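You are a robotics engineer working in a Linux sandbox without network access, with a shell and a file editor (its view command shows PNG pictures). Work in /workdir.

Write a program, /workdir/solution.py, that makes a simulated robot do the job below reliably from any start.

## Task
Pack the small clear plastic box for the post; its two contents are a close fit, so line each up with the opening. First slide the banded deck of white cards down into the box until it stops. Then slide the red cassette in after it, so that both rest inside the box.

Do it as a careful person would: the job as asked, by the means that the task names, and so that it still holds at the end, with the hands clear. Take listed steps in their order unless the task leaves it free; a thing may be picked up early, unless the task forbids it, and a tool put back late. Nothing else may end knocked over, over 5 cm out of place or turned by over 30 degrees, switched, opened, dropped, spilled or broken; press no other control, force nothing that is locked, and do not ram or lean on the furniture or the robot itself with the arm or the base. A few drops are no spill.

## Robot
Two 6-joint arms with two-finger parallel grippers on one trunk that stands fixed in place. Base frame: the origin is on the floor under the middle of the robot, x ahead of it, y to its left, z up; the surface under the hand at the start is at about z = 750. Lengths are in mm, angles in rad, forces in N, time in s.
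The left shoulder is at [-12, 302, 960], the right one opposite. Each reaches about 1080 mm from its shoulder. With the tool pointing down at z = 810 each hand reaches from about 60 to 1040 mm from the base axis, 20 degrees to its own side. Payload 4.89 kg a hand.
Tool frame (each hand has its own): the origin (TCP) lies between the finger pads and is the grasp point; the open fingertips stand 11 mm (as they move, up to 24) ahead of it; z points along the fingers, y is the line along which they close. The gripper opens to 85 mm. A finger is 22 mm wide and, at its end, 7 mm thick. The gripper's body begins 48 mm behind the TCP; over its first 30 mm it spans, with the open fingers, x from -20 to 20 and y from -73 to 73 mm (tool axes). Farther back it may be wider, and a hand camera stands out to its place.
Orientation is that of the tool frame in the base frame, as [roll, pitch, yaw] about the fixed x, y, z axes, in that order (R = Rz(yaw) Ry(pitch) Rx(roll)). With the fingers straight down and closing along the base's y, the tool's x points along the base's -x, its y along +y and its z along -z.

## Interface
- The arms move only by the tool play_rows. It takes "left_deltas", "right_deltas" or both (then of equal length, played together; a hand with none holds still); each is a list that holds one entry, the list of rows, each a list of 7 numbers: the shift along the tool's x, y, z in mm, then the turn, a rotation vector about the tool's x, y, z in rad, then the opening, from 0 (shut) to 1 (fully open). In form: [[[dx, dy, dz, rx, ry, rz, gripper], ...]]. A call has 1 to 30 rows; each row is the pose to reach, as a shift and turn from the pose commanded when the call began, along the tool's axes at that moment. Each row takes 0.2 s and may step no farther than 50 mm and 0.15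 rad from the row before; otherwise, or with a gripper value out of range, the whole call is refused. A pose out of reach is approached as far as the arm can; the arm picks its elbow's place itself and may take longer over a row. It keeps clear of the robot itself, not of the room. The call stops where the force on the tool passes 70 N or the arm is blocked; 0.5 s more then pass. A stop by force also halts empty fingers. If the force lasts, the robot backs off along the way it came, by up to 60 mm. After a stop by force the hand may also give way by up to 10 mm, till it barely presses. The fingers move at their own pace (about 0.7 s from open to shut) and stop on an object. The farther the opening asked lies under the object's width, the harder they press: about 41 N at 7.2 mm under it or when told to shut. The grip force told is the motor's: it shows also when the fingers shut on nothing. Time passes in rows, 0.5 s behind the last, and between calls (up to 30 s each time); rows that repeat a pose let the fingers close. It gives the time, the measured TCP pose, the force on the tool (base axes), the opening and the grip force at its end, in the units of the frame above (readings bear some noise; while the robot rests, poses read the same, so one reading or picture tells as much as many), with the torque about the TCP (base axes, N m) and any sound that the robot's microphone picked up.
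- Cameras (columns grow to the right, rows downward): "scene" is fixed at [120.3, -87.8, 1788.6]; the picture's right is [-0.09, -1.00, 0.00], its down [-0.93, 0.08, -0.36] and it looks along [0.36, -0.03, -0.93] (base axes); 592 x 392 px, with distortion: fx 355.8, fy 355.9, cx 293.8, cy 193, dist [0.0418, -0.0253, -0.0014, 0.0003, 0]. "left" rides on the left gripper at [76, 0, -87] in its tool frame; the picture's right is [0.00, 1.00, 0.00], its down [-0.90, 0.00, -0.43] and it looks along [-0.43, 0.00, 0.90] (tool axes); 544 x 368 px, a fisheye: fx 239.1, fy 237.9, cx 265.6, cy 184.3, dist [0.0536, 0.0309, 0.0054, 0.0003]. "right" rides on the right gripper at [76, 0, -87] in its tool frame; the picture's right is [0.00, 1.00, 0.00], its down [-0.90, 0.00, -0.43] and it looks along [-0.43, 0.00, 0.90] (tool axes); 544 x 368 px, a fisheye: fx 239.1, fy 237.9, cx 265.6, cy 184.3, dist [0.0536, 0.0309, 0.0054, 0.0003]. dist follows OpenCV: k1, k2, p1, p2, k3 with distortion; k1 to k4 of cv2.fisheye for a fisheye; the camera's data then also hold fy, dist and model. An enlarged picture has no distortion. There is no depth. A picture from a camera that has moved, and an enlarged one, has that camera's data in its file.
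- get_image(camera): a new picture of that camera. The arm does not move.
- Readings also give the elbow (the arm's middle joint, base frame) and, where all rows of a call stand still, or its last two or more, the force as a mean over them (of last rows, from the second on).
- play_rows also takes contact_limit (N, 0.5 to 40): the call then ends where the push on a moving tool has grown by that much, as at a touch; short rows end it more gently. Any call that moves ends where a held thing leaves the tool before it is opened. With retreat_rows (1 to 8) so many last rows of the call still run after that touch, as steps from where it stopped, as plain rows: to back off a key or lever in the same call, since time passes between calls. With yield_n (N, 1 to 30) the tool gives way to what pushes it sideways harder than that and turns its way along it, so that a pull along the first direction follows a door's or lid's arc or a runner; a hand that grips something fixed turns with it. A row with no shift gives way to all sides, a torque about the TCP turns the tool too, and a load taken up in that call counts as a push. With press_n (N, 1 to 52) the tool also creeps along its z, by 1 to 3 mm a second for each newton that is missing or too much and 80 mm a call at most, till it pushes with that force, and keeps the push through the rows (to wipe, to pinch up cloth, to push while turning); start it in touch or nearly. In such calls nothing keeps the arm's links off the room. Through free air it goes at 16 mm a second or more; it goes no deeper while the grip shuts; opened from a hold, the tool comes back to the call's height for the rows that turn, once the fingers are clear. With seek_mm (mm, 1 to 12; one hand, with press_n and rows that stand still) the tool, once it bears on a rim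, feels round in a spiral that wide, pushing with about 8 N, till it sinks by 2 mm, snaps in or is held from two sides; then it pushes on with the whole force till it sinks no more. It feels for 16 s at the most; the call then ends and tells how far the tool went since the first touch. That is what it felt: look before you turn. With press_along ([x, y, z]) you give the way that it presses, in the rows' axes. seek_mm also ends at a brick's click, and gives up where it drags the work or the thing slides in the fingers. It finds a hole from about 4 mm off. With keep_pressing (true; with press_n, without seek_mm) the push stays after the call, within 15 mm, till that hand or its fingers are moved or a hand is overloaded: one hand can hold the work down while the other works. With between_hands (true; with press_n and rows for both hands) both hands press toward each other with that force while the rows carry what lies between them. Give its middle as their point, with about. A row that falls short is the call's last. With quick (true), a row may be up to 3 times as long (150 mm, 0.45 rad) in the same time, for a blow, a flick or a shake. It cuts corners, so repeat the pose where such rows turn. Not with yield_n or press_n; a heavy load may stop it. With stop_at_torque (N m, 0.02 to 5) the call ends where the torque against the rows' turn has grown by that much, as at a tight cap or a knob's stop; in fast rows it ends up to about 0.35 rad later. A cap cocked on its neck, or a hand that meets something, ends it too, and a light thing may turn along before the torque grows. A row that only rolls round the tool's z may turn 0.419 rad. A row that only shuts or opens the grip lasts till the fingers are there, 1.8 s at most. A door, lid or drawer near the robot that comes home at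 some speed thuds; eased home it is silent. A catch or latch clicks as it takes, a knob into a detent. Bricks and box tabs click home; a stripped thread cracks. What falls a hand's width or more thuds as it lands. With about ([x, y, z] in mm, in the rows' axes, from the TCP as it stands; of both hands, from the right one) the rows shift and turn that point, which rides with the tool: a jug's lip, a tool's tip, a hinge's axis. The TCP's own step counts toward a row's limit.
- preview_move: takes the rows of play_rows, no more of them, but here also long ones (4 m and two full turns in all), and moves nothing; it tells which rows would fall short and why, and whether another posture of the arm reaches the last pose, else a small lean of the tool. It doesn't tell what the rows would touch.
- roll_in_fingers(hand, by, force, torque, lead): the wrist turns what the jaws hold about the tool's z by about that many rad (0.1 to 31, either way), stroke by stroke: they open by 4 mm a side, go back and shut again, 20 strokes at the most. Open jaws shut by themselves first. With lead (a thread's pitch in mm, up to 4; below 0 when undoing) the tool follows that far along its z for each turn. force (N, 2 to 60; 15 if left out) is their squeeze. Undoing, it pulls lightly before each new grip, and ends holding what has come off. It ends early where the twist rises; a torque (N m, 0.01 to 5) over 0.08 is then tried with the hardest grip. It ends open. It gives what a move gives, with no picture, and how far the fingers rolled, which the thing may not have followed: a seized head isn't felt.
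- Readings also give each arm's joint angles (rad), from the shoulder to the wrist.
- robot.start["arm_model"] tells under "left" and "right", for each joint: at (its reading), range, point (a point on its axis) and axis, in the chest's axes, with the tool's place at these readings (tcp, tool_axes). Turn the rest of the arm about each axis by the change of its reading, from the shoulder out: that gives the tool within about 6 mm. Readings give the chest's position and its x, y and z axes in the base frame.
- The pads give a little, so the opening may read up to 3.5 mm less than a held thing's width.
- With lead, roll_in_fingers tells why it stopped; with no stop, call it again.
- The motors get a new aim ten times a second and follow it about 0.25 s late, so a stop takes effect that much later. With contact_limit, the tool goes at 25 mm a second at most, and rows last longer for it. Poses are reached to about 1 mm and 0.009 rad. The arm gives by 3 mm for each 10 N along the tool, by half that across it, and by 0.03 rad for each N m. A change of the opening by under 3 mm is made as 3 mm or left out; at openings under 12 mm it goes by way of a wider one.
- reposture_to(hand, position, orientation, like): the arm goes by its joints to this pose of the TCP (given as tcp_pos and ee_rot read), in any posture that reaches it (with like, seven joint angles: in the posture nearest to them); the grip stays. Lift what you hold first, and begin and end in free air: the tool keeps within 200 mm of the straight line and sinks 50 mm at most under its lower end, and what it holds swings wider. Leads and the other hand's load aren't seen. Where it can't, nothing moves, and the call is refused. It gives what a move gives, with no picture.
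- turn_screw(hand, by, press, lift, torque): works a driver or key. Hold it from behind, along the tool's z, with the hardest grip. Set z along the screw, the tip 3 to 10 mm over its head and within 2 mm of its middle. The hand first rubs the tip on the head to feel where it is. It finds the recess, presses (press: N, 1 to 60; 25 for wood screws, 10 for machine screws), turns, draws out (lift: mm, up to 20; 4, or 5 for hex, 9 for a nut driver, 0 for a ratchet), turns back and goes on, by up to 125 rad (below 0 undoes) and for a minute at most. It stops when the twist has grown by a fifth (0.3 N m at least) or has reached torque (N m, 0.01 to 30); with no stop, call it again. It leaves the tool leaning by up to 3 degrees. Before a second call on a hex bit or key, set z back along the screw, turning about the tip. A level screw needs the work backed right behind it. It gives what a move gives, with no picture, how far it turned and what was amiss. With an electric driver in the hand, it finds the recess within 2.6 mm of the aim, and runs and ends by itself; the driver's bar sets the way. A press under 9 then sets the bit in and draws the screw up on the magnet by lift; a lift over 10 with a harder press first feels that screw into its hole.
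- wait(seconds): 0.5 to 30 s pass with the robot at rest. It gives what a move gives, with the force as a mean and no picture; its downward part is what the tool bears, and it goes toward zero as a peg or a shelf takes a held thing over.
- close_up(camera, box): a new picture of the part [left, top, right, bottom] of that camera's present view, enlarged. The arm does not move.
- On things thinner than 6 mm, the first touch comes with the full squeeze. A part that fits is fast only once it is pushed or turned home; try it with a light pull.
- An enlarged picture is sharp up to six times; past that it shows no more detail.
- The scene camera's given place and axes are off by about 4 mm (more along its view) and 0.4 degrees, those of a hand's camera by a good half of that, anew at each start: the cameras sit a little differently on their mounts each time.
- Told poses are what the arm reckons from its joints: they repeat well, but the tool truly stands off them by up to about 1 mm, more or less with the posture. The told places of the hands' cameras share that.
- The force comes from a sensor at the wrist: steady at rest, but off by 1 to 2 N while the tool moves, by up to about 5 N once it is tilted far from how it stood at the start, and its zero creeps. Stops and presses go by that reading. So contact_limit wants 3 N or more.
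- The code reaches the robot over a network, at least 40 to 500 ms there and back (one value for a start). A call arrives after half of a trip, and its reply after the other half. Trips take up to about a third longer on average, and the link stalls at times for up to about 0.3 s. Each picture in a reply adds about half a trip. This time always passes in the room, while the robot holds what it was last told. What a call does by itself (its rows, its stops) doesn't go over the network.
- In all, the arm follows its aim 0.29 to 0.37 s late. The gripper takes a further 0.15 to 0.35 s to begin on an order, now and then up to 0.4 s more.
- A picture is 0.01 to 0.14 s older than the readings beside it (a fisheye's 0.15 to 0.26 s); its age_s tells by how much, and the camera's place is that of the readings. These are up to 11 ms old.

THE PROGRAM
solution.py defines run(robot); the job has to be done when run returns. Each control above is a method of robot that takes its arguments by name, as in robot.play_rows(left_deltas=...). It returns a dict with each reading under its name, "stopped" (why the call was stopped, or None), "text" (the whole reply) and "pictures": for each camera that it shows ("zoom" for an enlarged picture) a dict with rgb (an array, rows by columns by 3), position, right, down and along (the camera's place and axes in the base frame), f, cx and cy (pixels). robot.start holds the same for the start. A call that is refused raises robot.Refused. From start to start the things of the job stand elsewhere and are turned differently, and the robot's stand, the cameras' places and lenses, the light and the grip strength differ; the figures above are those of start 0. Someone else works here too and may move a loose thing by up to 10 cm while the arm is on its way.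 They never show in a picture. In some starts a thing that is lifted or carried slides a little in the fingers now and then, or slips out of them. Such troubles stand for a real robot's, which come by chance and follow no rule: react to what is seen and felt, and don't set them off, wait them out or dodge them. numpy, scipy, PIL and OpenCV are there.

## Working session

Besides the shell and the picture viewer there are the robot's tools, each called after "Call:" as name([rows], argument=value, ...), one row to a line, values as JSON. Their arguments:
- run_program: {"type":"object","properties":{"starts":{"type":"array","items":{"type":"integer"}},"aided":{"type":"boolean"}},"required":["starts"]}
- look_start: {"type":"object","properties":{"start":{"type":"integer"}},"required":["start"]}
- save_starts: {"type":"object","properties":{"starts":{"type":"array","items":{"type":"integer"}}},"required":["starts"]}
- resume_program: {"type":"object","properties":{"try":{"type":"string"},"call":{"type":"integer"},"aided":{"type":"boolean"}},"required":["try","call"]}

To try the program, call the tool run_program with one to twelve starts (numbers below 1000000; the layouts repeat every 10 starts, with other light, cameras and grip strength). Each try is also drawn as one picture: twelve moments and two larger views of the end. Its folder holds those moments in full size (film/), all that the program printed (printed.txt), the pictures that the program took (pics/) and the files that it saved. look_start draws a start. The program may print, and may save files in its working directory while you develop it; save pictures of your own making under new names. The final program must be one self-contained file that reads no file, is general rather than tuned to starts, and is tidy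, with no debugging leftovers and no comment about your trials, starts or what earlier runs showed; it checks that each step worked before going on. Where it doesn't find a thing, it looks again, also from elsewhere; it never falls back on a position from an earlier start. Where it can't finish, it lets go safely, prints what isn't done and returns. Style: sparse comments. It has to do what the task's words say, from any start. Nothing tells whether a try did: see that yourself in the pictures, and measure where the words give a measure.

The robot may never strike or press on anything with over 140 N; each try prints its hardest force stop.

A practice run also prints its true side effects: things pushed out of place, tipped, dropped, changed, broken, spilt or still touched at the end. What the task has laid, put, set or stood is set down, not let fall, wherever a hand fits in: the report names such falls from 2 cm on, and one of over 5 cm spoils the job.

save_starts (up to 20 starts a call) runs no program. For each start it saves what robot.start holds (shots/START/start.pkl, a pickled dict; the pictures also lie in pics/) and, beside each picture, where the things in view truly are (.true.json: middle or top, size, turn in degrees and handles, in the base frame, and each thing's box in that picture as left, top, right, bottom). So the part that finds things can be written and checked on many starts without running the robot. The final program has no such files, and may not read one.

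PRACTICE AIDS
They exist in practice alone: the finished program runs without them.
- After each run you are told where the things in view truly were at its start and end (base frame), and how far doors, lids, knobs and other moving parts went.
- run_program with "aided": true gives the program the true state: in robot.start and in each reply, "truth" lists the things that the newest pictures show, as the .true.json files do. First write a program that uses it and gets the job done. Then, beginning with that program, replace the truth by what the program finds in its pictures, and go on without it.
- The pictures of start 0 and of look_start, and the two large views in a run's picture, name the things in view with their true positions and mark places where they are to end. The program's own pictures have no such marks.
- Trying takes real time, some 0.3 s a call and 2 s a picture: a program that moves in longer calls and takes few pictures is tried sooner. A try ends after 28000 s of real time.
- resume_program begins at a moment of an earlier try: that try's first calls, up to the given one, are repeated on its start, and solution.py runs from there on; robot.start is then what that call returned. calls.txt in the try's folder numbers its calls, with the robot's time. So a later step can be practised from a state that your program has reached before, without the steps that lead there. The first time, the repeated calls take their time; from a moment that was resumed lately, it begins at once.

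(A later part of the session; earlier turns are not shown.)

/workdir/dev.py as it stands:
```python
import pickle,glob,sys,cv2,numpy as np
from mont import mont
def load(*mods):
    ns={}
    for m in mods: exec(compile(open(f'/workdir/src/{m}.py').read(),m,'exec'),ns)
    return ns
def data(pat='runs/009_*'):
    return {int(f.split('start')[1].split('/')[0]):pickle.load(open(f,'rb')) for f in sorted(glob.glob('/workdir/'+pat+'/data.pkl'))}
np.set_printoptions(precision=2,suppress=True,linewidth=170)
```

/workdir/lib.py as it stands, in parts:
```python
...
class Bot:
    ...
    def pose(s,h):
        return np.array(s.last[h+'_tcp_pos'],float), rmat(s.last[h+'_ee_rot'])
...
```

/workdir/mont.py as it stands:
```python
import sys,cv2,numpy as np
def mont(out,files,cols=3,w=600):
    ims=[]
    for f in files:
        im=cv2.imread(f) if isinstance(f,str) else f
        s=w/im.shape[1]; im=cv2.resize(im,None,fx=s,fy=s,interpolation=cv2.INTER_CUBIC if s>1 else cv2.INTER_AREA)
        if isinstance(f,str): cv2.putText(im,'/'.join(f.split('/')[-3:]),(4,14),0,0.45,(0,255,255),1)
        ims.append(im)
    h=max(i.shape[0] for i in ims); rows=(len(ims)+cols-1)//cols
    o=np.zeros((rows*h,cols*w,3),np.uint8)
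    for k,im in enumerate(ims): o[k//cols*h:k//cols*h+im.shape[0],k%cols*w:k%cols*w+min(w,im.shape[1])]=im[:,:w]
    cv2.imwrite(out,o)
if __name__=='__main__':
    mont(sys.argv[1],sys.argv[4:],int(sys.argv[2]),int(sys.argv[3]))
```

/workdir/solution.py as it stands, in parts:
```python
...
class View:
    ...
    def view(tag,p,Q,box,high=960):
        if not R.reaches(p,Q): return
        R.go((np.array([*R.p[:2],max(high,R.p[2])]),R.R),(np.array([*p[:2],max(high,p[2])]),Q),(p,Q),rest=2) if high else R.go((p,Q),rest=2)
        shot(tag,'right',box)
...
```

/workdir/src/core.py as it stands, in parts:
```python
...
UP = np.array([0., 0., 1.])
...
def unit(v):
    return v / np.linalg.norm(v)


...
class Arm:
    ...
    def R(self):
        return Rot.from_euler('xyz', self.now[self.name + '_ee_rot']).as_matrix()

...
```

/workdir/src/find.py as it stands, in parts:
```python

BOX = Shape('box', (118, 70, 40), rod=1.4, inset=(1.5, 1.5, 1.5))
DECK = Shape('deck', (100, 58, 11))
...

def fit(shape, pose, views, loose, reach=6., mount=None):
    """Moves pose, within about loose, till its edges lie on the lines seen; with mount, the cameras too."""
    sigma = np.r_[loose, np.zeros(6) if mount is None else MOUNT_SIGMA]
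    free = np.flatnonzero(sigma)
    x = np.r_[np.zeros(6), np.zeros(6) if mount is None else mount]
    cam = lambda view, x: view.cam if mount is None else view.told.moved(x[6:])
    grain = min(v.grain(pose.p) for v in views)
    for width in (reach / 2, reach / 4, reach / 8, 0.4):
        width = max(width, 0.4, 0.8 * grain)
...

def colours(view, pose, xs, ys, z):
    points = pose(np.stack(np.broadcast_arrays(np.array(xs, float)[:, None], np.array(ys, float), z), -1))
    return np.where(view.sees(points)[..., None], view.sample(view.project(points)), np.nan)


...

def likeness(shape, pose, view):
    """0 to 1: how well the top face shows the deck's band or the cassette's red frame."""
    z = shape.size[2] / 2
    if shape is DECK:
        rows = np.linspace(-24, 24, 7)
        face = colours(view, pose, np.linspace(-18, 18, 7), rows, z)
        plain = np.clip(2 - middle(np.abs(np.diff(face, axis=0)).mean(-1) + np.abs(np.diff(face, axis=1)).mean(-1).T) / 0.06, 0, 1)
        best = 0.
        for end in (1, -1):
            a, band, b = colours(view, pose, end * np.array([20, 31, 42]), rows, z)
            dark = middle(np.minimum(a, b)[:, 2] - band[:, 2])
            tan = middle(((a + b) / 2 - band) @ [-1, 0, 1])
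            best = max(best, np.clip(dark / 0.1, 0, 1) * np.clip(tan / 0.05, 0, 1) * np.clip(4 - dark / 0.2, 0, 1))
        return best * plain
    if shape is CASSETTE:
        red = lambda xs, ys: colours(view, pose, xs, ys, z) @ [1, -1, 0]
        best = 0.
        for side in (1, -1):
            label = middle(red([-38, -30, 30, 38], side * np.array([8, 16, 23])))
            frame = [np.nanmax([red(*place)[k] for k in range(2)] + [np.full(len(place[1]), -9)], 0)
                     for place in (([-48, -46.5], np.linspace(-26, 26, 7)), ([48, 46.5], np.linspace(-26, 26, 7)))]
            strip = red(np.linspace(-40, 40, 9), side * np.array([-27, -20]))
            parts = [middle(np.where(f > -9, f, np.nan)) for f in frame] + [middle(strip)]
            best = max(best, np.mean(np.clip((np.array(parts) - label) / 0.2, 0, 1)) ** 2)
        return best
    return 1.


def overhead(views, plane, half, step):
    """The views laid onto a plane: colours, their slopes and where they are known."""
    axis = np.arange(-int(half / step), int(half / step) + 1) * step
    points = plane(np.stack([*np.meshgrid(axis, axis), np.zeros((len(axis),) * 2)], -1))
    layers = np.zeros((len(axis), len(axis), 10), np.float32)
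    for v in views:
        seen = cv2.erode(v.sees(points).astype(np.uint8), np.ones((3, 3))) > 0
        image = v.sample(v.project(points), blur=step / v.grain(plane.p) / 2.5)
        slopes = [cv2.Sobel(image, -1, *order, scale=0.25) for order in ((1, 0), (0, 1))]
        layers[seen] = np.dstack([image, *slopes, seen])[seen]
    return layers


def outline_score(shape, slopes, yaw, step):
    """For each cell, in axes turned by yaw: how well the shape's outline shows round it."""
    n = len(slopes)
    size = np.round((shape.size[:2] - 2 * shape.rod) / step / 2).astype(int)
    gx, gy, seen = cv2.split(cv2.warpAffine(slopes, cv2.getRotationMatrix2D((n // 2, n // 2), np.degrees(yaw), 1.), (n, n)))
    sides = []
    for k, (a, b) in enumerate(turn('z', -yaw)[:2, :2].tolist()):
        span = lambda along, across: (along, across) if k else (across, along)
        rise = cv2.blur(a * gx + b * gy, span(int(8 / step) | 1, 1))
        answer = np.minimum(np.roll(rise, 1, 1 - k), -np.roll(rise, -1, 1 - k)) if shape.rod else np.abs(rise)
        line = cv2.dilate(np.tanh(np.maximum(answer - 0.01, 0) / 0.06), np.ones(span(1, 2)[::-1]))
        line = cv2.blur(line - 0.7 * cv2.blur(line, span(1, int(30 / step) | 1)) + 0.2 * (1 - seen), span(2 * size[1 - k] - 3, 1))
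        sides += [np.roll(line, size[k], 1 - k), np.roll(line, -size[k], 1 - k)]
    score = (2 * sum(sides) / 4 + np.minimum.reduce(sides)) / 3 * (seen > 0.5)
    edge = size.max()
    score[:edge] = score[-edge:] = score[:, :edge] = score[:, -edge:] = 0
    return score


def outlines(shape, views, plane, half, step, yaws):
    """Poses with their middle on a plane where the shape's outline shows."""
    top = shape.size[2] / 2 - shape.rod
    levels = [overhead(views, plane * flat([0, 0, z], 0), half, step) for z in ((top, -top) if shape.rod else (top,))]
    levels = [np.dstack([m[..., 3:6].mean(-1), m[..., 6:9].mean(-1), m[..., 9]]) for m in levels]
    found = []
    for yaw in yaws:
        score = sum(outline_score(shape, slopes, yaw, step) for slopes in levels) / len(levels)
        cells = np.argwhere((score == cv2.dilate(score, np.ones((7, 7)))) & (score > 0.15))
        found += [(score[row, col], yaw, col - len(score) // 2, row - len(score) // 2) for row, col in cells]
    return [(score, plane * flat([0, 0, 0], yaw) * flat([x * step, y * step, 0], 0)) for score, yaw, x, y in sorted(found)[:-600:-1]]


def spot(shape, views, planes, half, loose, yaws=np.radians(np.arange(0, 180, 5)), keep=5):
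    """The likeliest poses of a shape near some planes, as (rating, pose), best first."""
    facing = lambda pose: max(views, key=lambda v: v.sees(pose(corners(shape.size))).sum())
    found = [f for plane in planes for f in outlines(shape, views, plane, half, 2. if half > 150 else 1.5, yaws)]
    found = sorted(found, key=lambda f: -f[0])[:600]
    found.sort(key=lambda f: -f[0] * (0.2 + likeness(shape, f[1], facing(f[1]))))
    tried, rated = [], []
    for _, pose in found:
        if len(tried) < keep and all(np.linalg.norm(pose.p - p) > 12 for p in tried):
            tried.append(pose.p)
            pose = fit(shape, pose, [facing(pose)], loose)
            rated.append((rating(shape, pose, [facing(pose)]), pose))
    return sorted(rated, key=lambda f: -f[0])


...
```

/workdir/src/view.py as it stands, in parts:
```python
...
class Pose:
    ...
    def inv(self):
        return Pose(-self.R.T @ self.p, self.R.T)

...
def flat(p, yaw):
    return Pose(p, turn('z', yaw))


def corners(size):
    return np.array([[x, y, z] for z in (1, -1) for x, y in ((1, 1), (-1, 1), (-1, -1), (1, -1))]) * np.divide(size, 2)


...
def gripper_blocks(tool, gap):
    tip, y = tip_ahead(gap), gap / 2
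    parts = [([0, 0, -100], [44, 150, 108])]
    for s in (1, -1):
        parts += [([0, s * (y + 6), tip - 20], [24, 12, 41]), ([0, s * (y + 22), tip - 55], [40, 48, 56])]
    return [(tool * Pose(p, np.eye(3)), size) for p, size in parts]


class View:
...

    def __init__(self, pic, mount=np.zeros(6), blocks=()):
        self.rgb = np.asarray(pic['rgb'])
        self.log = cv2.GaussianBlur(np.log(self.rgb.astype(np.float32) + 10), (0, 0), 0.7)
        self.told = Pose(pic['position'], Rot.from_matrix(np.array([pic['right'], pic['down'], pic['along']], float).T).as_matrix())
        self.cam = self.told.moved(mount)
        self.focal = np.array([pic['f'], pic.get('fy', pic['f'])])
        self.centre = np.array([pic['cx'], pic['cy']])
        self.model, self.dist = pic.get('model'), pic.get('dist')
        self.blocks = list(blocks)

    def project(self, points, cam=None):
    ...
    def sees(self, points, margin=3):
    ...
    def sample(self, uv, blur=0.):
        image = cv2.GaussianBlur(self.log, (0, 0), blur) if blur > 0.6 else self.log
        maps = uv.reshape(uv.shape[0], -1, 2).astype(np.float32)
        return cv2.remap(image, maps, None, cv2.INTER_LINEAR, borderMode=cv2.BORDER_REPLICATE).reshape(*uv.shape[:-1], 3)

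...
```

View /workdir/pics/m.png

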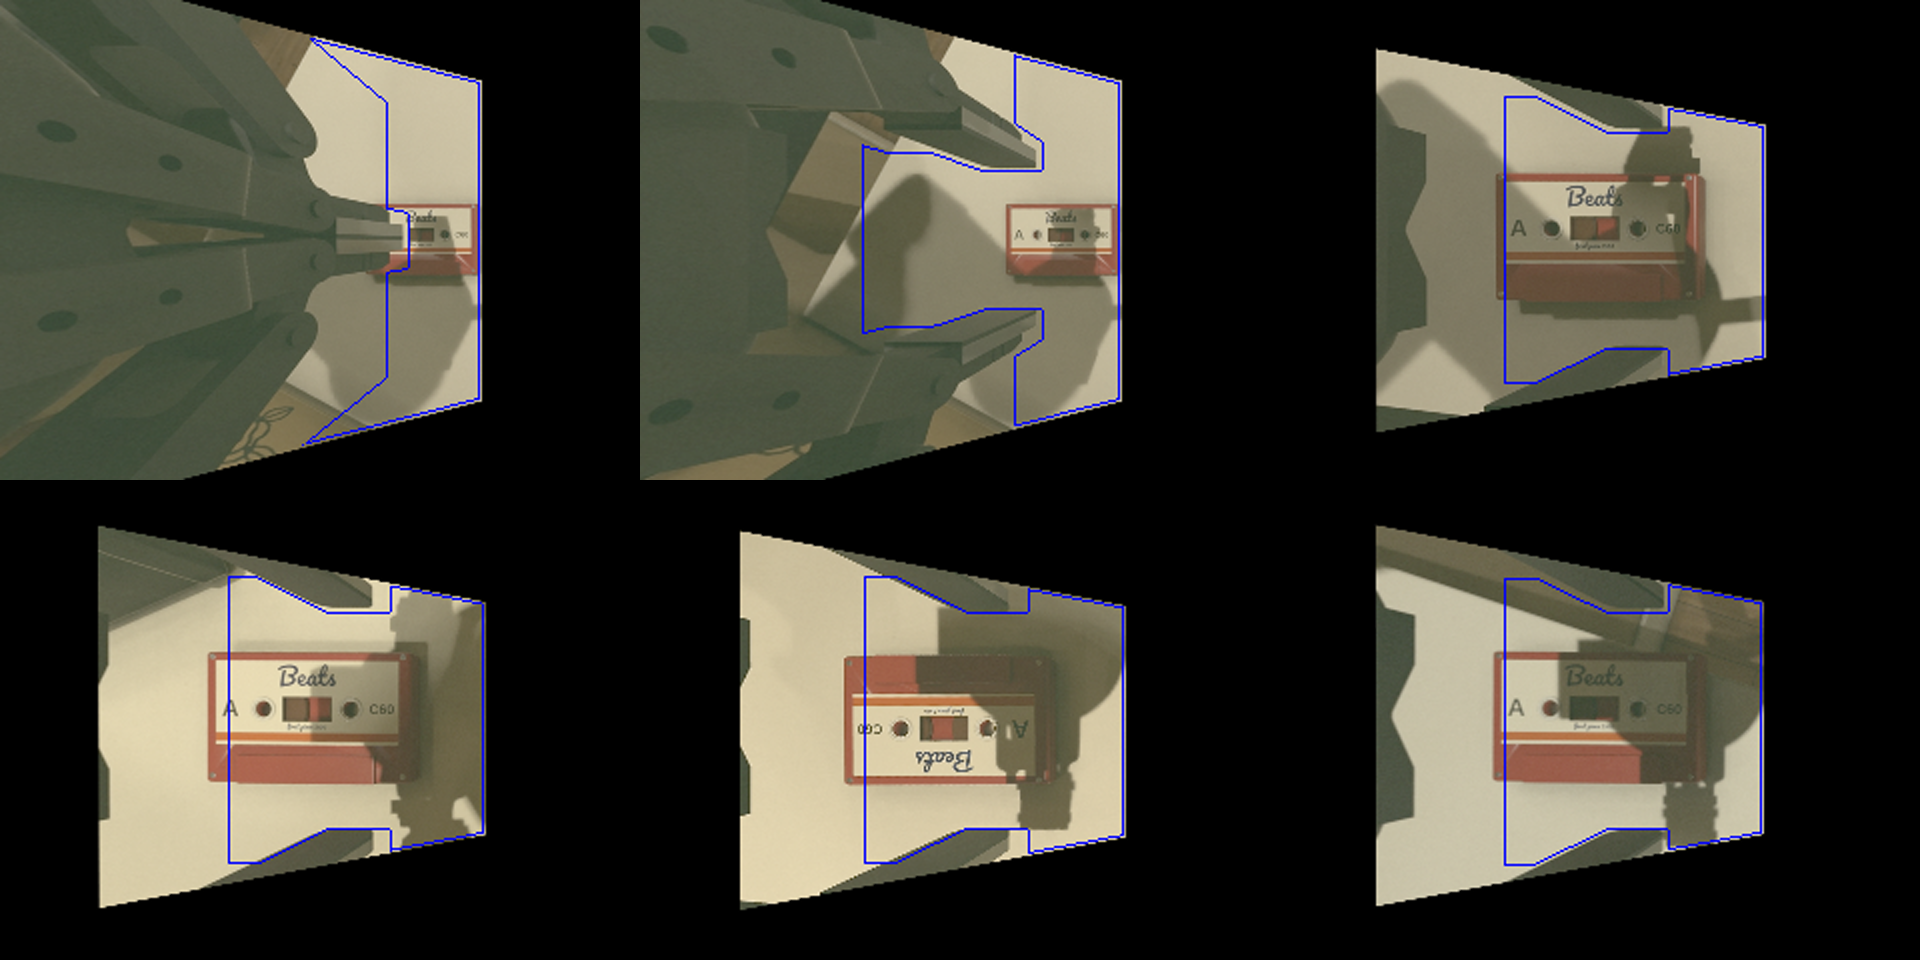

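View /workdir/pics/m2.png

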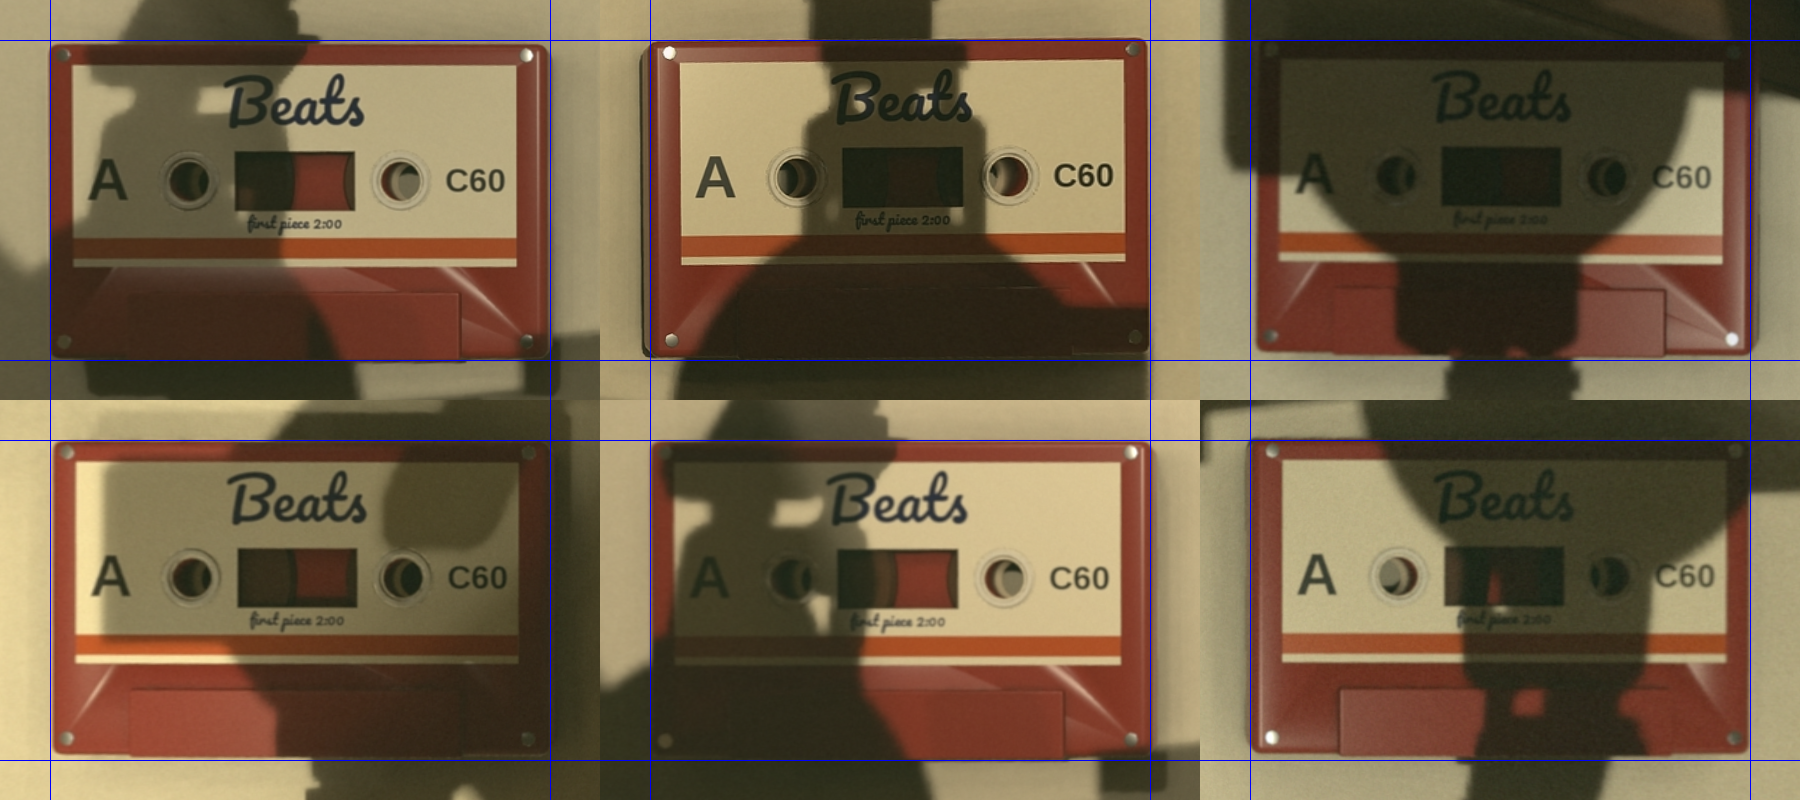

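```bash
cd /workdir && cat > src/fit.py <<'E'


class Shape:
    """A block's edges and the marks on its top, cut into short pieces.

    rod is the edges' radius if the block is see-through. A mark is (from, to), with its lighter side on the left.
    """

    def __init__(self, name, size, inset=(0., 0., 0.), rod=0., marks=()):
        self.name, self.size, self.rod = name, np.array(size, float), rod
        self.half = self.size / 2 - inset
        axes, lines = np.eye(3), []
        for k in range(3):
            for a in (axes[k - 1], -axes[k - 1]):
                for b in (axes[k - 2], -axes[k - 2]):
                    lines.append(((a + b - axes[k]) * self.half, (a + b + axes[k]) * self.half, a, b, 0.))
        lines += [(np.r_[p, self.half[2]], np.r_[q, self.half[2]], UP, UP, 1.) for p, q in marks]
        pieces = []
        for p, q, a, b, signed in lines:
            along, length = unit(q - p), np.linalg.norm(q - p) - 4
            n = int(length / 8)
            pieces += [(p + along * (2 + length * (i + 0.5) / n), along, a, b, signed * np.cross(UP, along)) for i in range(n)]
        self.points, self.along, self.face_a, self.face_b, self.lighter = np.array(pieces).transpose(1, 0, 2)

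    def shown(self, view, pose):
        world, along = pose(self.points), self.along @ pose.R.T
        sight = pose.inv()(view.cam.p) - self.points
        sight /= np.linalg.norm(sight, axis=1, keepdims=True)
        ok = view.sees(world - 4 * along) & view.sees(world + 4 * along) & (np.abs((sight * self.along).sum(1)) < 0.93)
        if not self.rod:
            ok &= np.maximum((sight * self.face_a).sum(1), (sight * self.face_b).sum(1)) > 0.12
        return np.flatnonzero(ok)


def contrast(a, b=None):
    if b is None:
        return np.sqrt((a * a).mean(-1))
    return np.sqrt(np.maximum((a * b).mean(-1), 0)) + 0.3 * np.minimum(contrast(a), contrast(b))


class Trace:
    """Looks across each shown piece of a shape for the line that it makes in a view."""

    def __init__(self, view, shape, pose, reach):
        self.view, self.index = view, shape.shown(view, pose)
        self.points = shape.points[self.index]
        if not len(self.index):
            return
        world, along = pose(self.points), shape.along[self.index] @ pose.R.T
        run = view.project(world[:, None] + along[:, None] * np.linspace(-3.5, 3.5, 9)[:, None])
        self.uv = run[:, 4]
        d = run[:, -1] - run[:, 0]
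        self.normal = np.stack([-d[:, 1], d[:, 0]], 1) / np.linalg.norm(d, axis=1, keepdims=True)
        pixels = lambda move: ((view.project(world + move) - self.uv) * self.normal).sum(1)
        across = np.cross(along, world - view.cam.p)
        self.scale = np.abs(pixels(across / np.linalg.norm(across, axis=1, keepdims=True)))
        grain = view.grain(pose.p)
        step = max(0.2, grain / 2, reach / 30)
        soft = max(2, round(1.2 * grain / step))
        rod = max(round(shape.rod / step), soft) if shape.rod else 0
        n = int(reach / step) + 1
        s = np.arange(-n - soft - rod, n + soft + rod + 1) * step
        profile = view.sample(run[:, None] + (s[None, :, None] * (self.normal * self.scale[:, None])[:, None])[:, :, None]).mean(2)
        rise = profile[:, 2 * soft:] - profile[:, :-2 * soft]
        if rod:
            answer = contrast(rise[:, :-2 * rod], -rise[:, 2 * rod:])
        else:
            answer = contrast(rise) * (rise.mean(-1) * pixels(shape.lighter[self.index] @ pose.R.T)[:, None] > -1e-6)
        left, mid, right = answer[:, :-2], answer[:, 1:-1], answer[:, 2:]
        peak = (mid > left) & (mid >= right)
        self.offset = (np.arange(1 - n, n) + peak * (right - left) / np.maximum(4 * mid - 2 * left - 2 * right, 1e-9)) * step
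        floor = np.quantile(answer, 0.3, axis=1, keepdims=True)
        self.strength = peak * np.tanh(np.maximum(mid - 1.5 * floor - 0.008, 0) / 0.06)
        self.raw = peak * mid

    def shift(self, pose, cam=None):
        return ((self.view.project(pose(self.points), cam) - self.uv) * self.normal).sum(1) / self.scale

    def match(self, shift, width):
        gap = self.offset - shift[:, None]
        weight = self.strength * np.exp(-0.5 * (gap / width) ** 2)
        best = (weight * self.raw ** 0.3).argmax(1)[:, None]
        return np.take_along_axis(gap, best, 1)[:, 0], np.take_along_axis(weight, best, 1)[:, 0]


def ring(left, bottom, right, top):
    turns = [(left, bottom), (right, bottom), (right, top), (left, top)]
    return list(zip(turns, turns[1:] + turns[:1]))


BOX = Shape('box', (118, 70, 40), inset=(1.5, 1.5, 1.5), rod=1.4)
DECK = Shape('deck', (100, 58, 11), marks=[((25, -29), (25, 29)), ((37, 29), (37, -29))])
CASSETTE = Shape('cassette', (100, 63.6, 9.5), inset=(0, 0, 0.8), marks=ring(-44.8, -7.6, 44.8, 27.6) + ring(12, -2, -12, 10))
E
python3 - <<'E'
s=open('/workdir/src/view.py').read()
s=s.replace("parts = [([0, 0, -100], [44, 150, 108])]","parts = [([0, 0, -105], [42, 150, 102])]")
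s=s.replace("([0, s * (y + 22), tip - 55], [40, 48, 56])]","([0, s * (y + 26), tip - 62], [36, 48, 54])]")
s=s.replace("def __init__(self, pic, mount=np.zeros(6), blocks=()):","def __init__(self, pic, black=0., mount=np.zeros(6), blocks=()):")
s=s.replace("np.log(self.rgb.astype(np.float32) + 10)","np.log(np.maximum(self.rgb - black, 0) + 10).astype(np.float32)")
s+='''

def black_level(pic):
    rgb = np.asarray(pic['rgb']).reshape(-1, 3)
    return 0.9 * np.percentile(rgb[rgb.min(1) > 3], 2, axis=0)
'''
open('/workdir/src/view.py','w').write(s)
s=open('/workdir/src/find.py').read()
a=s.index('BOX = Shape'); b=s.index('def fit(')
s=s[:a]+s[b:]
a=s.index('def colours'); b=s.index('def overhead')
s=s[:a]+'''def likeness(shape, pose, view):
    """0 to 1: how well the colours of the top show the deck's band or the cassette's red frame."""
    def colours(xs, ys):
        points = pose(np.stack(np.broadcast_arrays(np.array(xs, float)[:, None], np.array(ys, float), shape.half[2]), -1))
        return np.where(view.sees(points)[..., None], view.sample(view.project(points)), np.nan)

    def grade(values, full):
        values = values[np.isfinite(values)]
        return np.clip(np.median(values) / full, 0, 1) if len(values) > 2 else 0.

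    rows = np.linspace(-24, 24, 7)
    if shape is DECK:
        before, band, after = colours([21, 31, 41], rows)
        darker = np.minimum(before, after)[:, 2] - band[:, 2]
        tanner = ((before + after) / 2 - band) @ [-1, 0, 1]
        plain = 0.12 - np.abs(np.diff(colours(np.linspace(-44, 20, 9), rows), axis=0)).mean(-1)
        return grade(darker, 0.1) * grade(0.9 - darker, 0.2) * grade(tanner, 0.05) * grade(plain, 0.06)
    if shape is CASSETTE:
        red = lambda xs, ys: colours(xs, ys) @ [1, -1, 0]
        frame = [red([x], rows) - red([0.85 * x], rows.clip(-4)) for x in (-47.4, 47.4)]
        strip = red(rows * 1.6, [-26, -19]) - red(rows * 1.6, [25, 13])
        return np.mean([grade(part, 0.25) for part in (*frame, strip)]) ** 2
    return 1.


'''+s[b:]
s=s.replace("size = np.round((shape.size[:2] - 2 * shape.rod) / step / 2).astype(int)","size = np.round(shape.half[:2] / step).astype(int)")
s=s.replace("top = shape.size[2] / 2 - shape.rod","top = shape.half[2]")
s=s.replace('''    found.sort(key=lambda f: -f[0] * (0.2''','''    if not shape.rod:
        found += [(score, pose * flat([0, 0, 0], np.pi)) for score, pose in found]
    found.sort(key=lambda f: -f[0] * (0.2''')
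s=s.replace("all(np.linalg.norm(pose.p - p) > 12 for p in tried):\n            tried.append(pose.p)","all(np.linalg.norm(pose(corners(shape.size)) - c) > 25 for c in tried):\n            tried.append(pose(corners(shape.size)))")
open('/workdir/src/find.py','w').write(s)
E
cat >> dev.py <<'E'
def views(ns,ds):
    "calibrated hand views of one data run"
    g=ns; sv=[d for d in ds if d['tag']=='survey' and d['cam']=='right'][0]; blk=g['black_level'](sv['pic'])
    m=np.zeros(6); mk=lambda d:g['View'](d['pic'],blk,m,g['gripper_blocks'](g['Pose'](d['p'],d['R']),d['gap']))
    bx=[b for b in ds if b['tag']=='box']; tb=bx[0]['truth']['clear card box']
    B=g['fit'](g['BOX'],g['flat']([*tb['top'][:2],802],np.radians(tb['yaw'])),[mk(b) for b in bx],[9,9,9,0,0,.1],reach=7,mount=m)
    return mk,B,m,blk
E
cat > t_items.py <<'E'
from dev import *
import time
ns=load('core','view','fit','find'); globals().update(ns)
D=data()
N={DECK:'banded card deck',CASSETTE:'cassette',BOX:'clear card box'}
res={DECK:[],CASSETTE:[]}
for s in D:
    mk,B,m,blk=views(ns,D[s]); print(s,'black',blk,'box',B.p,m)
    for sh in (DECK,CASSETTE):
      for d in D[s]:
        if d['tag']==N[sh]:
            t=d['truth'][N[sh]]; v=mk(d); c=np.array(t['centre'])
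            t0=time.time(); R=spot(sh,[v],[flat([*t['centre'][:2],750+sh.size[2]/2],0)],150,[10,10,1,0,0,.2]); 
            T=flat(t['centre'],np.radians(t['yaw']))
            print('  %s %.0f vis%d'%(sh.name[:4],d['p'][2],v.sees(T(corners(sh.size))).sum()),''.join(' | %5.1f %6.1f° r%.2f l%.2f z%.1f'%(np.linalg.norm(F.p[:2]-c[:2]),(np.degrees(F.yaw)-t['yaw']+180)%360-180,r,likeness(sh,F,v),F.p[2]) for r,F in R[:3]))
            if R and np.linalg.norm(R[0][1].p-c)<4 and d['p'][2]<840:
                tr=Trace(v,sh,R[0][1],3.); g,w=tr.match(np.zeros(len(tr.index)),.8)
                P=R[0][1]; e=np.cross(UP,sh.along[tr.index]); k=((v.project(P(tr.points+e))-tr.uv)*tr.normal).sum(1)/tr.scale
                res[sh]+=[(tuple(np.where(np.abs(sh.along[i])>.5,0,sh.points[i]).round(1).tolist()),(gg/kk*ee).sum(),ww) for i,gg,ww,kk,ee in zip(tr.index,g,w,k,e) if abs(kk)>.3]
for sh in res:
    for key in sorted({r[0] for r in res[sh]}):
        a=np.array([r[1:] for r in res[sh] if r[0]==key]); print(sh.name,key,len(a),'w%.2f off %.2f'%(a[:,1].mean(),(a[:,0]*a[:,1]).sum()/a[:,1].sum()))
E
python3 t_items.py
```

```text
20 black [27.  34.2 21.6] box [ 761.52 -359.02  801.4 ] [ 2.17  1.22 -2.52 -0.   -0.   -0.  ]
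  deck 900 vis8  |   1.9    0.4° r0.80 l1.00 z755.5 |   1.9    0.4° r0.80 l1.00 z755.5 |   9.2    0.5° r0.43 l1.00 z755.4
  deck 830 vis2  |  76.1  -71.8° r0.18 l1.00 z755.3 |  48.8 -131.7° r0.07 l0.23 z755.5 |  71.7  115.5° r0.06 l0.24 z755.7
  deck 795 vis8  |   1.8   -0.0° r0.82 l0.74 z754.9 |   1.8   -0.0° r0.82 l0.75 z754.9 |  62.6 -179.9° r0.56 l1.00 z754.9
  cass 901 vis8  |   1.3    0.2° r0.78 l1.00 z754.1 |   1.3    0.2° r0.78 l1.00 z754.1 |   4.5   -0.2° r0.41 l1.00 z754.4
  cass 830 vis8  |   2.3   -0.0° r0.78 l1.00 z753.1 |   2.3   -0.0° r0.78 l1.00 z753.1 |   5.0 -179.7° r0.34 l0.44 z753.3
  cass 795 vis8  |   2.5    0.0° r0.72 l1.00 z754.4 |   2.2  179.9° r0.35 l0.44 z754.5 |   4.7   -5.3° r0.25 l0.54 z755.0
21 black [35.1 39.6 23.4] box [ 811.61 -357.49  802.47] [ 0.76 -3.34 -3.88  0.    0.    0.  ]
  deck 898 vis8  |  25.8    0.0° r0.45 l1.00 z755.8 | 102.9  -44.0° r0.30 l0.90 z755.5 | 100.6  -52.1° r0.26 l0.60 z755.3
  deck 830 vis8  |   0.4    0.3° r0.79 l1.00 z756.0 |   0.4    0.3° r0.79 l1.00 z756.0 |  25.8 -179.7° r0.57 l1.00 z756.7
  deck 795 vis8  |   1.2    0.2° r0.75 l1.00 z755.8 |   1.2    0.2° r0.75 l1.00 z755.8 |   1.1    0.2° r0.74 l1.00 z755.8
  cass 900 vis8  |   2.5    5.2° r0.47 l0.84 z754.3 |   4.1    0.2° r0.45 l0.98 z755.2 |   3.9  180.0° r0.38 l0.43 z754.8
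  cass 830 vis8  |   0.4    0.9° r0.67 l1.00 z755.2 |   0.7   -1.7° r0.52 l1.00 z755.0 |  15.1 -179.6° r0.30 l0.44 z755.6
  cass 795 vis8  |   2.9    4.6° r0.40 l1.00 z754.4 |   4.0 -179.2° r0.35 l0.44 z754.1 |   9.8  -16.4° r0.13 l0.90 z754.9
22 black [22.5 29.7 19.8] box [ 811.19 -407.42  802.33] [ 0.99  1.96 -0.05  0.   -0.   -0.  ]
  deck 900 vis8  |   0.1   -1.1° r0.61 l1.00 z755.6 |   0.1   -1.1° r0.61 l1.00 z755.6 |   0.1   -1.0° r0.61 l1.00 z755.6
  deck 830 vis8  |   0.7   -0.6° r0.71 l1.00 z756.1 |   0.7   -0.6° r0.71 l1.00 z756.1 |   0.7   -0.6° r0.71 l1.00 z756.1
  deck 796 vis4  | 141.7   40.4° r0.15 l0.64 z755.0 |  89.3 -175.4° r0.10 l0.28 z755.0 |  72.1  179.8° r0.08 l0.00 z755.2
  cass 899 vis8  |   1.4   -0.4° r0.62 l1.00 z754.3 |  20.9  179.6° r0.46 l0.64 z754.5 |   3.0 -178.7° r0.20 l0.44 z754.4
  cass 830 vis8  |   1.2   -0.4° r0.77 l1.00 z753.2 |   1.2   -0.4° r0.77 l1.00 z753.2 |  19.9  177.9° r0.44 l0.71 z753.2
  cass 795 vis8  |   1.6   -0.3° r0.74 l1.00 z754.2 |   1.6   -0.3° r0.73 l1.00 z754.2 |   1.3  179.3° r0.35 l0.44 z753.9
23 black [25.2 31.5 19.8] box [ 762.34 -357.96  801.83] [ 0.29 -1.53 -0.27 -0.    0.    0.  ]
  deck 899 vis8  |   0.8    0.0° r0.78 l1.00 z755.9 |   0.8    0.0° r0.78 l1.00 z755.9 |   0.8    0.0° r0.78 l1.00 z755.9
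  deck 830 vis8  |   0.6    0.1° r0.81 l1.00 z755.2 |   0.6    0.1° r0.81 l1.00 z755.2 |  20.3    0.9° r0.34 l1.00 z755.3
  deck 795 vis2  |   1.2    0.4° r0.22 l0.05 z755.8 |  58.6  111.3° r0.18 l0.52 z756.7 |  14.8  -21.8° r0.06 l0.05 z755.6
  cass 900 vis8  |   0.7    0.1° r0.74 l1.00 z754.7 |   0.7    0.1° r0.74 l1.00 z754.7 |   0.7    0.1° r0.74 l1.00 z754.7
  cass 830 vis8  |   0.8   -0.2° r0.76 l1.00 z754.0 |   0.8   -0.2° r0.76 l1.00 z754.0 |   2.7    3.3° r0.31 l1.00 z754.5
  cass 794 vis8  |   1.6   -0.0° r0.72 l1.00 z754.2 |   1.6   -0.0° r0.72 l1.00 z754.2 |   1.6   -0.1° r0.72 l1.00 z754.2
26 black [29.7 36.9 23.4] box [ 761.84 -358.08  802.57] [-0.9  -0.43 -0.78 -0.   -0.   -0.  ]
  deck 901 vis8  |   0.9    0.1° r0.75 l1.00 z755.9 |   0.9    0.1° r0.75 l1.00 z755.9 |   0.9    0.1° r0.75 l1.00 z755.9
  deck 831 vis4  |   1.1    0.3° r0.79 l1.00 z754.6 |   1.1    0.3° r0.79 l1.00 z754.6 |   7.0   -8.6° r0.16 l0.14 z755.8
  deck 795 vis8  |   0.7    0.3° r0.79 l1.00 z756.5 |   0.7    0.3° r0.79 l1.00 z756.5 |   0.7    0.3° r0.79 l1.00 z756.5
  cass 898 vis8  |   0.6    0.1° r0.77 l1.00 z754.9 |   0.6    0.1° r0.77 l1.00 z754.9 |   2.4  177.1° r0.24 l0.44 z755.5
  cass 830 vis8  |   1.3    0.1° r0.78 l1.00 z754.0 |   1.3    0.1° r0.78 l1.00 z754.0 |   1.3 -179.9° r0.37 l0.44 z753.9
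  cass 795 vis8  |   1.3   -0.0° r0.70 l1.00 z755.1 |   4.2   -0.0° r0.35 l0.25 z755.8 |  19.5    1.6° r0.22 l0.49 z755.2
27 black [28.8 36.  24.3] box [ 811.87 -359.34  801.92] [ 1.09  0.7  -1.05 -0.01  0.    0.  ]
  deck 900 vis8  |   0.7   -1.1° r0.72 l1.00 z755.5 |   0.7   -1.1° r0.72 l1.00 z755.5 |   0.7   -1.1° r0.72 l1.00 z755.5
  deck 830 vis8  |   0.7   -0.6° r0.68 l1.00 z756.3 |   0.7   -0.6° r0.68 l1.00 z756.3 |   2.9   -5.4° r0.36 l0.99 z756.7
  deck 795 vis8  |   0.6   -0.6° r0.71 l1.00 z755.5 |   0.6   -0.6° r0.70 l1.00 z755.5 |  16.6    0.1° r0.34 l1.00 z755.5
  cass 901 vis8  |   1.0    0.1° r0.68 l1.00 z754.2 |   1.0    0.0° r0.68 l1.00 z754.2 |   1.7    5.9° r0.38 l1.00 z754.9
  cass 830 vis8  |   2.0   -0.1° r0.78 l1.00 z753.3 |   2.0   -0.2° r0.78 l1.00 z753.3 |  21.0  179.9° r0.50 l0.57 z753.2
  cass 795 vis8  |   2.2   -0.2° r0.68 l1.00 z754.0 |   2.3   -0.1° r0.67 l1.00 z753.9 |  19.2   -0.3° r0.31 l1.00 z753.4
28 black [24.3 30.6 18. ] box [ 762.29 -358.15  801.9 ] [-0.15 -1.96 -0.42 -0.    0.    0.  ]
  deck 900 vis8  |   0.2   -0.4° r0.80 l1.00 z755.1 |   0.2   -0.4° r0.79 l1.00 z755.1 |   0.2   -0.4° r0.79 l1.00 z755.1
  deck 830 vis8  |   0.6   -0.2° r0.82 l1.00 z755.6 |  24.7   -0.3° r0.51 l0.74 z755.7 |  10.4    6.0° r0.27 l1.00 z755.4
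  deck 796 vis8  |   1.0   -0.2° r0.76 l1.00 z755.4 |   1.0   -0.2° r0.76 l1.00 z755.4 |  25.3   -0.3° r0.37 l1.00 z755.3
  cass 899 vis8  |   0.6   -0.2° r0.80 l1.00 z754.2 |   0.6   -0.2° r0.79 l1.00 z754.2 |   1.1 -179.7° r0.41 l0.44 z754.7
  cass 829 vis8  |   0.8   -0.0° r0.73 l1.00 z754.6 |   0.8   -0.0° r0.73 l1.00 z754.6 |   0.8 -179.9° r0.34 l0.44 z754.8
  cass 795 vis8  |   1.9   -0.0° r0.70 l1.00 z754.1 |   1.9   -0.0° r0.70 l1.00 z754.1 |  22.9   -0.1° r0.34 l0.47 z754.3
29 black [28.8 36.  22.5] box [ 762.83 -357.88  801.79] [ 0.65  0.76 -0.93 -0.    0.   -0.  ]
  deck 901 vis8  |  23.7 -179.7° r0.15 l0.00 z755.9 |  75.0  116.1° r0.10 l0.17 z755.6 |  85.1 -155.1° r0.07 l0.03 z755.5
  deck 830 vis8  |   0.8    0.2° r0.78 l1.00 z754.9 |   0.8    0.2° r0.78 l1.00 z754.9 |  24.4 -179.8° r0.50 l0.51 z755.7
  deck 796 vis8  |   1.1    0.3° r0.77 l1.00 z755.0 |   1.1    0.3° r0.77 l1.00 z755.0 |   7.7    0.0° r0.43 l1.00 z754.7
  cass 901 vis8  |   1.9    0.1° r0.80 l1.00 z753.7 |   1.9    0.1° r0.80 l1.00 z753.7 |   4.6 -179.5° r0.34 l0.44 z753.7
  cass 830 vis8  |   2.5    0.2° r0.76 l1.00 z752.9 |   5.3   -0.5° r0.43 l1.00 z754.6 |   3.2 -176.5° r0.36 l0.44 z753.2
34 black [27.9 35.1 21.6] box [ 761.48 -358.49  801.83] [-1.17 -0.66  1.69 -0.   -0.   -0.  ]
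  deck 900 vis8  |   0.9   -0.2° r0.83 l0.72 z755.4 |   4.7    0.3° r0.45 l0.50 z754.8 |  26.2    0.1° r0.32 l1.00 z755.0
  deck 830 vis8  |   0.8   -0.0° r0.58 l0.39 z756.6 |  68.4   -0.3° r0.18 l0.19 z755.5 |  60.2 -163.5° r0.15 l0.82 z755.4
  deck 795 vis8  |   0.9   -0.0° r0.79 l1.00 z755.5 |   0.9   -0.0° r0.79 l1.00 z755.5 |   0.9   -0.0° r0.79 l1.00 z755.5
  cass 901 vis8  |   0.5    0.3° r0.73 l1.00 z754.8 |   0.5    0.3° r0.73 l1.00 z754.8 |   0.7 -179.5° r0.36 l0.44 z754.8
  cass 830 vis8  |   1.7    0.5° r0.77 l0.78 z753.7 |   8.9    8.6° r0.24 l0.72 z753.1 |   8.7   13.6° r0.20 l0.73 z753.5
  cass 794 vis8  |   2.0    0.3° r0.75 l1.00 z754.4 |   2.0    0.3° r0.75 l1.00 z754.4 |   3.2 -176.5° r0.23 l0.35 z754.3
35 black [29.7 31.5 17.1] box [1061.32 -357.83  802.65] [-2.75  0.8   3.96  0.   -0.    0.  ]
  deck 828 vis8  |   0.8    0.0° r0.74 l1.00 z756.2 |   0.8    0.0° r0.74 l1.00 z756.2 |  25.2    0.1° r0.36 l1.00 z755.8
  deck 796 vis4  |   1.5    0.1° r0.81 l1.00 z757.0 |   3.1    0.1° r0.58 l1.00 z756.6 |  33.6    2.0° r0.35 l0.44 z755.8
  cass 897 vis8  |   1.3    0.1° r0.76 l1.00 z754.8 |   1.3    0.1° r0.76 l1.00 z754.8 |   1.3    0.1° r0.76 l1.00 z754.8
  cass 830 vis8  |   1.1    0.1° r0.82 l1.00 z754.3 |   1.1    0.1° r0.82 l1.00 z754.3 |   1.3 -180.0° r0.42 l0.44 z754.2
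  cass 795 vis8  |   1.1   -0.0° r0.72 l1.00 z754.9 |   1.1    0.1° r0.71 l1.00 z755.0 |   3.5   -4.1° r0.38 l1.00 z755.7
deck (-50.0, 0.0, -5.5) 42 w0.78 off 0.20
deck (-50.0, 0.0, 5.5) 93 w0.82 off 0.18
deck (0.0, -29.0, -5.5) 12 w0.94 off 0.18
deck (0.0, -29.0, 5.5) 198 w0.92 off -0.05
deck (0.0, 29.0, -5.5) 2 w0.26 off -0.23
deck (0.0, 29.0, 5.5) 191 w0.95 off 0.04
deck (25.0, 0.0, 5.5) 103 w0.88 off -0.39
deck (37.0, 0.0, 5.5) 102 w0.92 off -0.27
deck (50.0, 0.0, -5.5) 48 w0.84 off 0.28
deck (50.0, 0.0, 5.5) 101 w0.77 off 0.45
cassette (-50.0, 0.0, -4.0) 77 w0.81 off -0.13
cassette (-50.0, 0.0, 4.0) 133 w0.90 off 0.23
cassette (-44.8, 0.0, 4.0) 57 w0.85 off -0.15
cassette (-12.0, 0.0, 4.0) 19 w0.93 off -0.00
cassette (0.0, -31.8, 4.0) 228 w0.86 off -0.18
cassette (0.0, -7.6, 4.0) 190 w0.94 off 0.13
cassette (0.0, -2.0, 4.0) 38 w0.95 off 0.12
cassette (0.0, 10.0, 4.0) 38 w0.94 off 0.09
cassette (0.0, 27.6, 4.0) 190 w0.96 off 0.06
cassette (0.0, 31.8, 4.0) 228 w0.95 off -0.09
cassette (12.0, 0.0, 4.0) 19 w0.91 off 0.11
cassette (44.8, 0.0, 4.0) 57 w0.89 off 0.24
cassette (50.0, 0.0, -4.0) 56 w0.82 off 0.15
cassette (50.0, 0.0, 4.0) 133 w0.88 off -0.25
```

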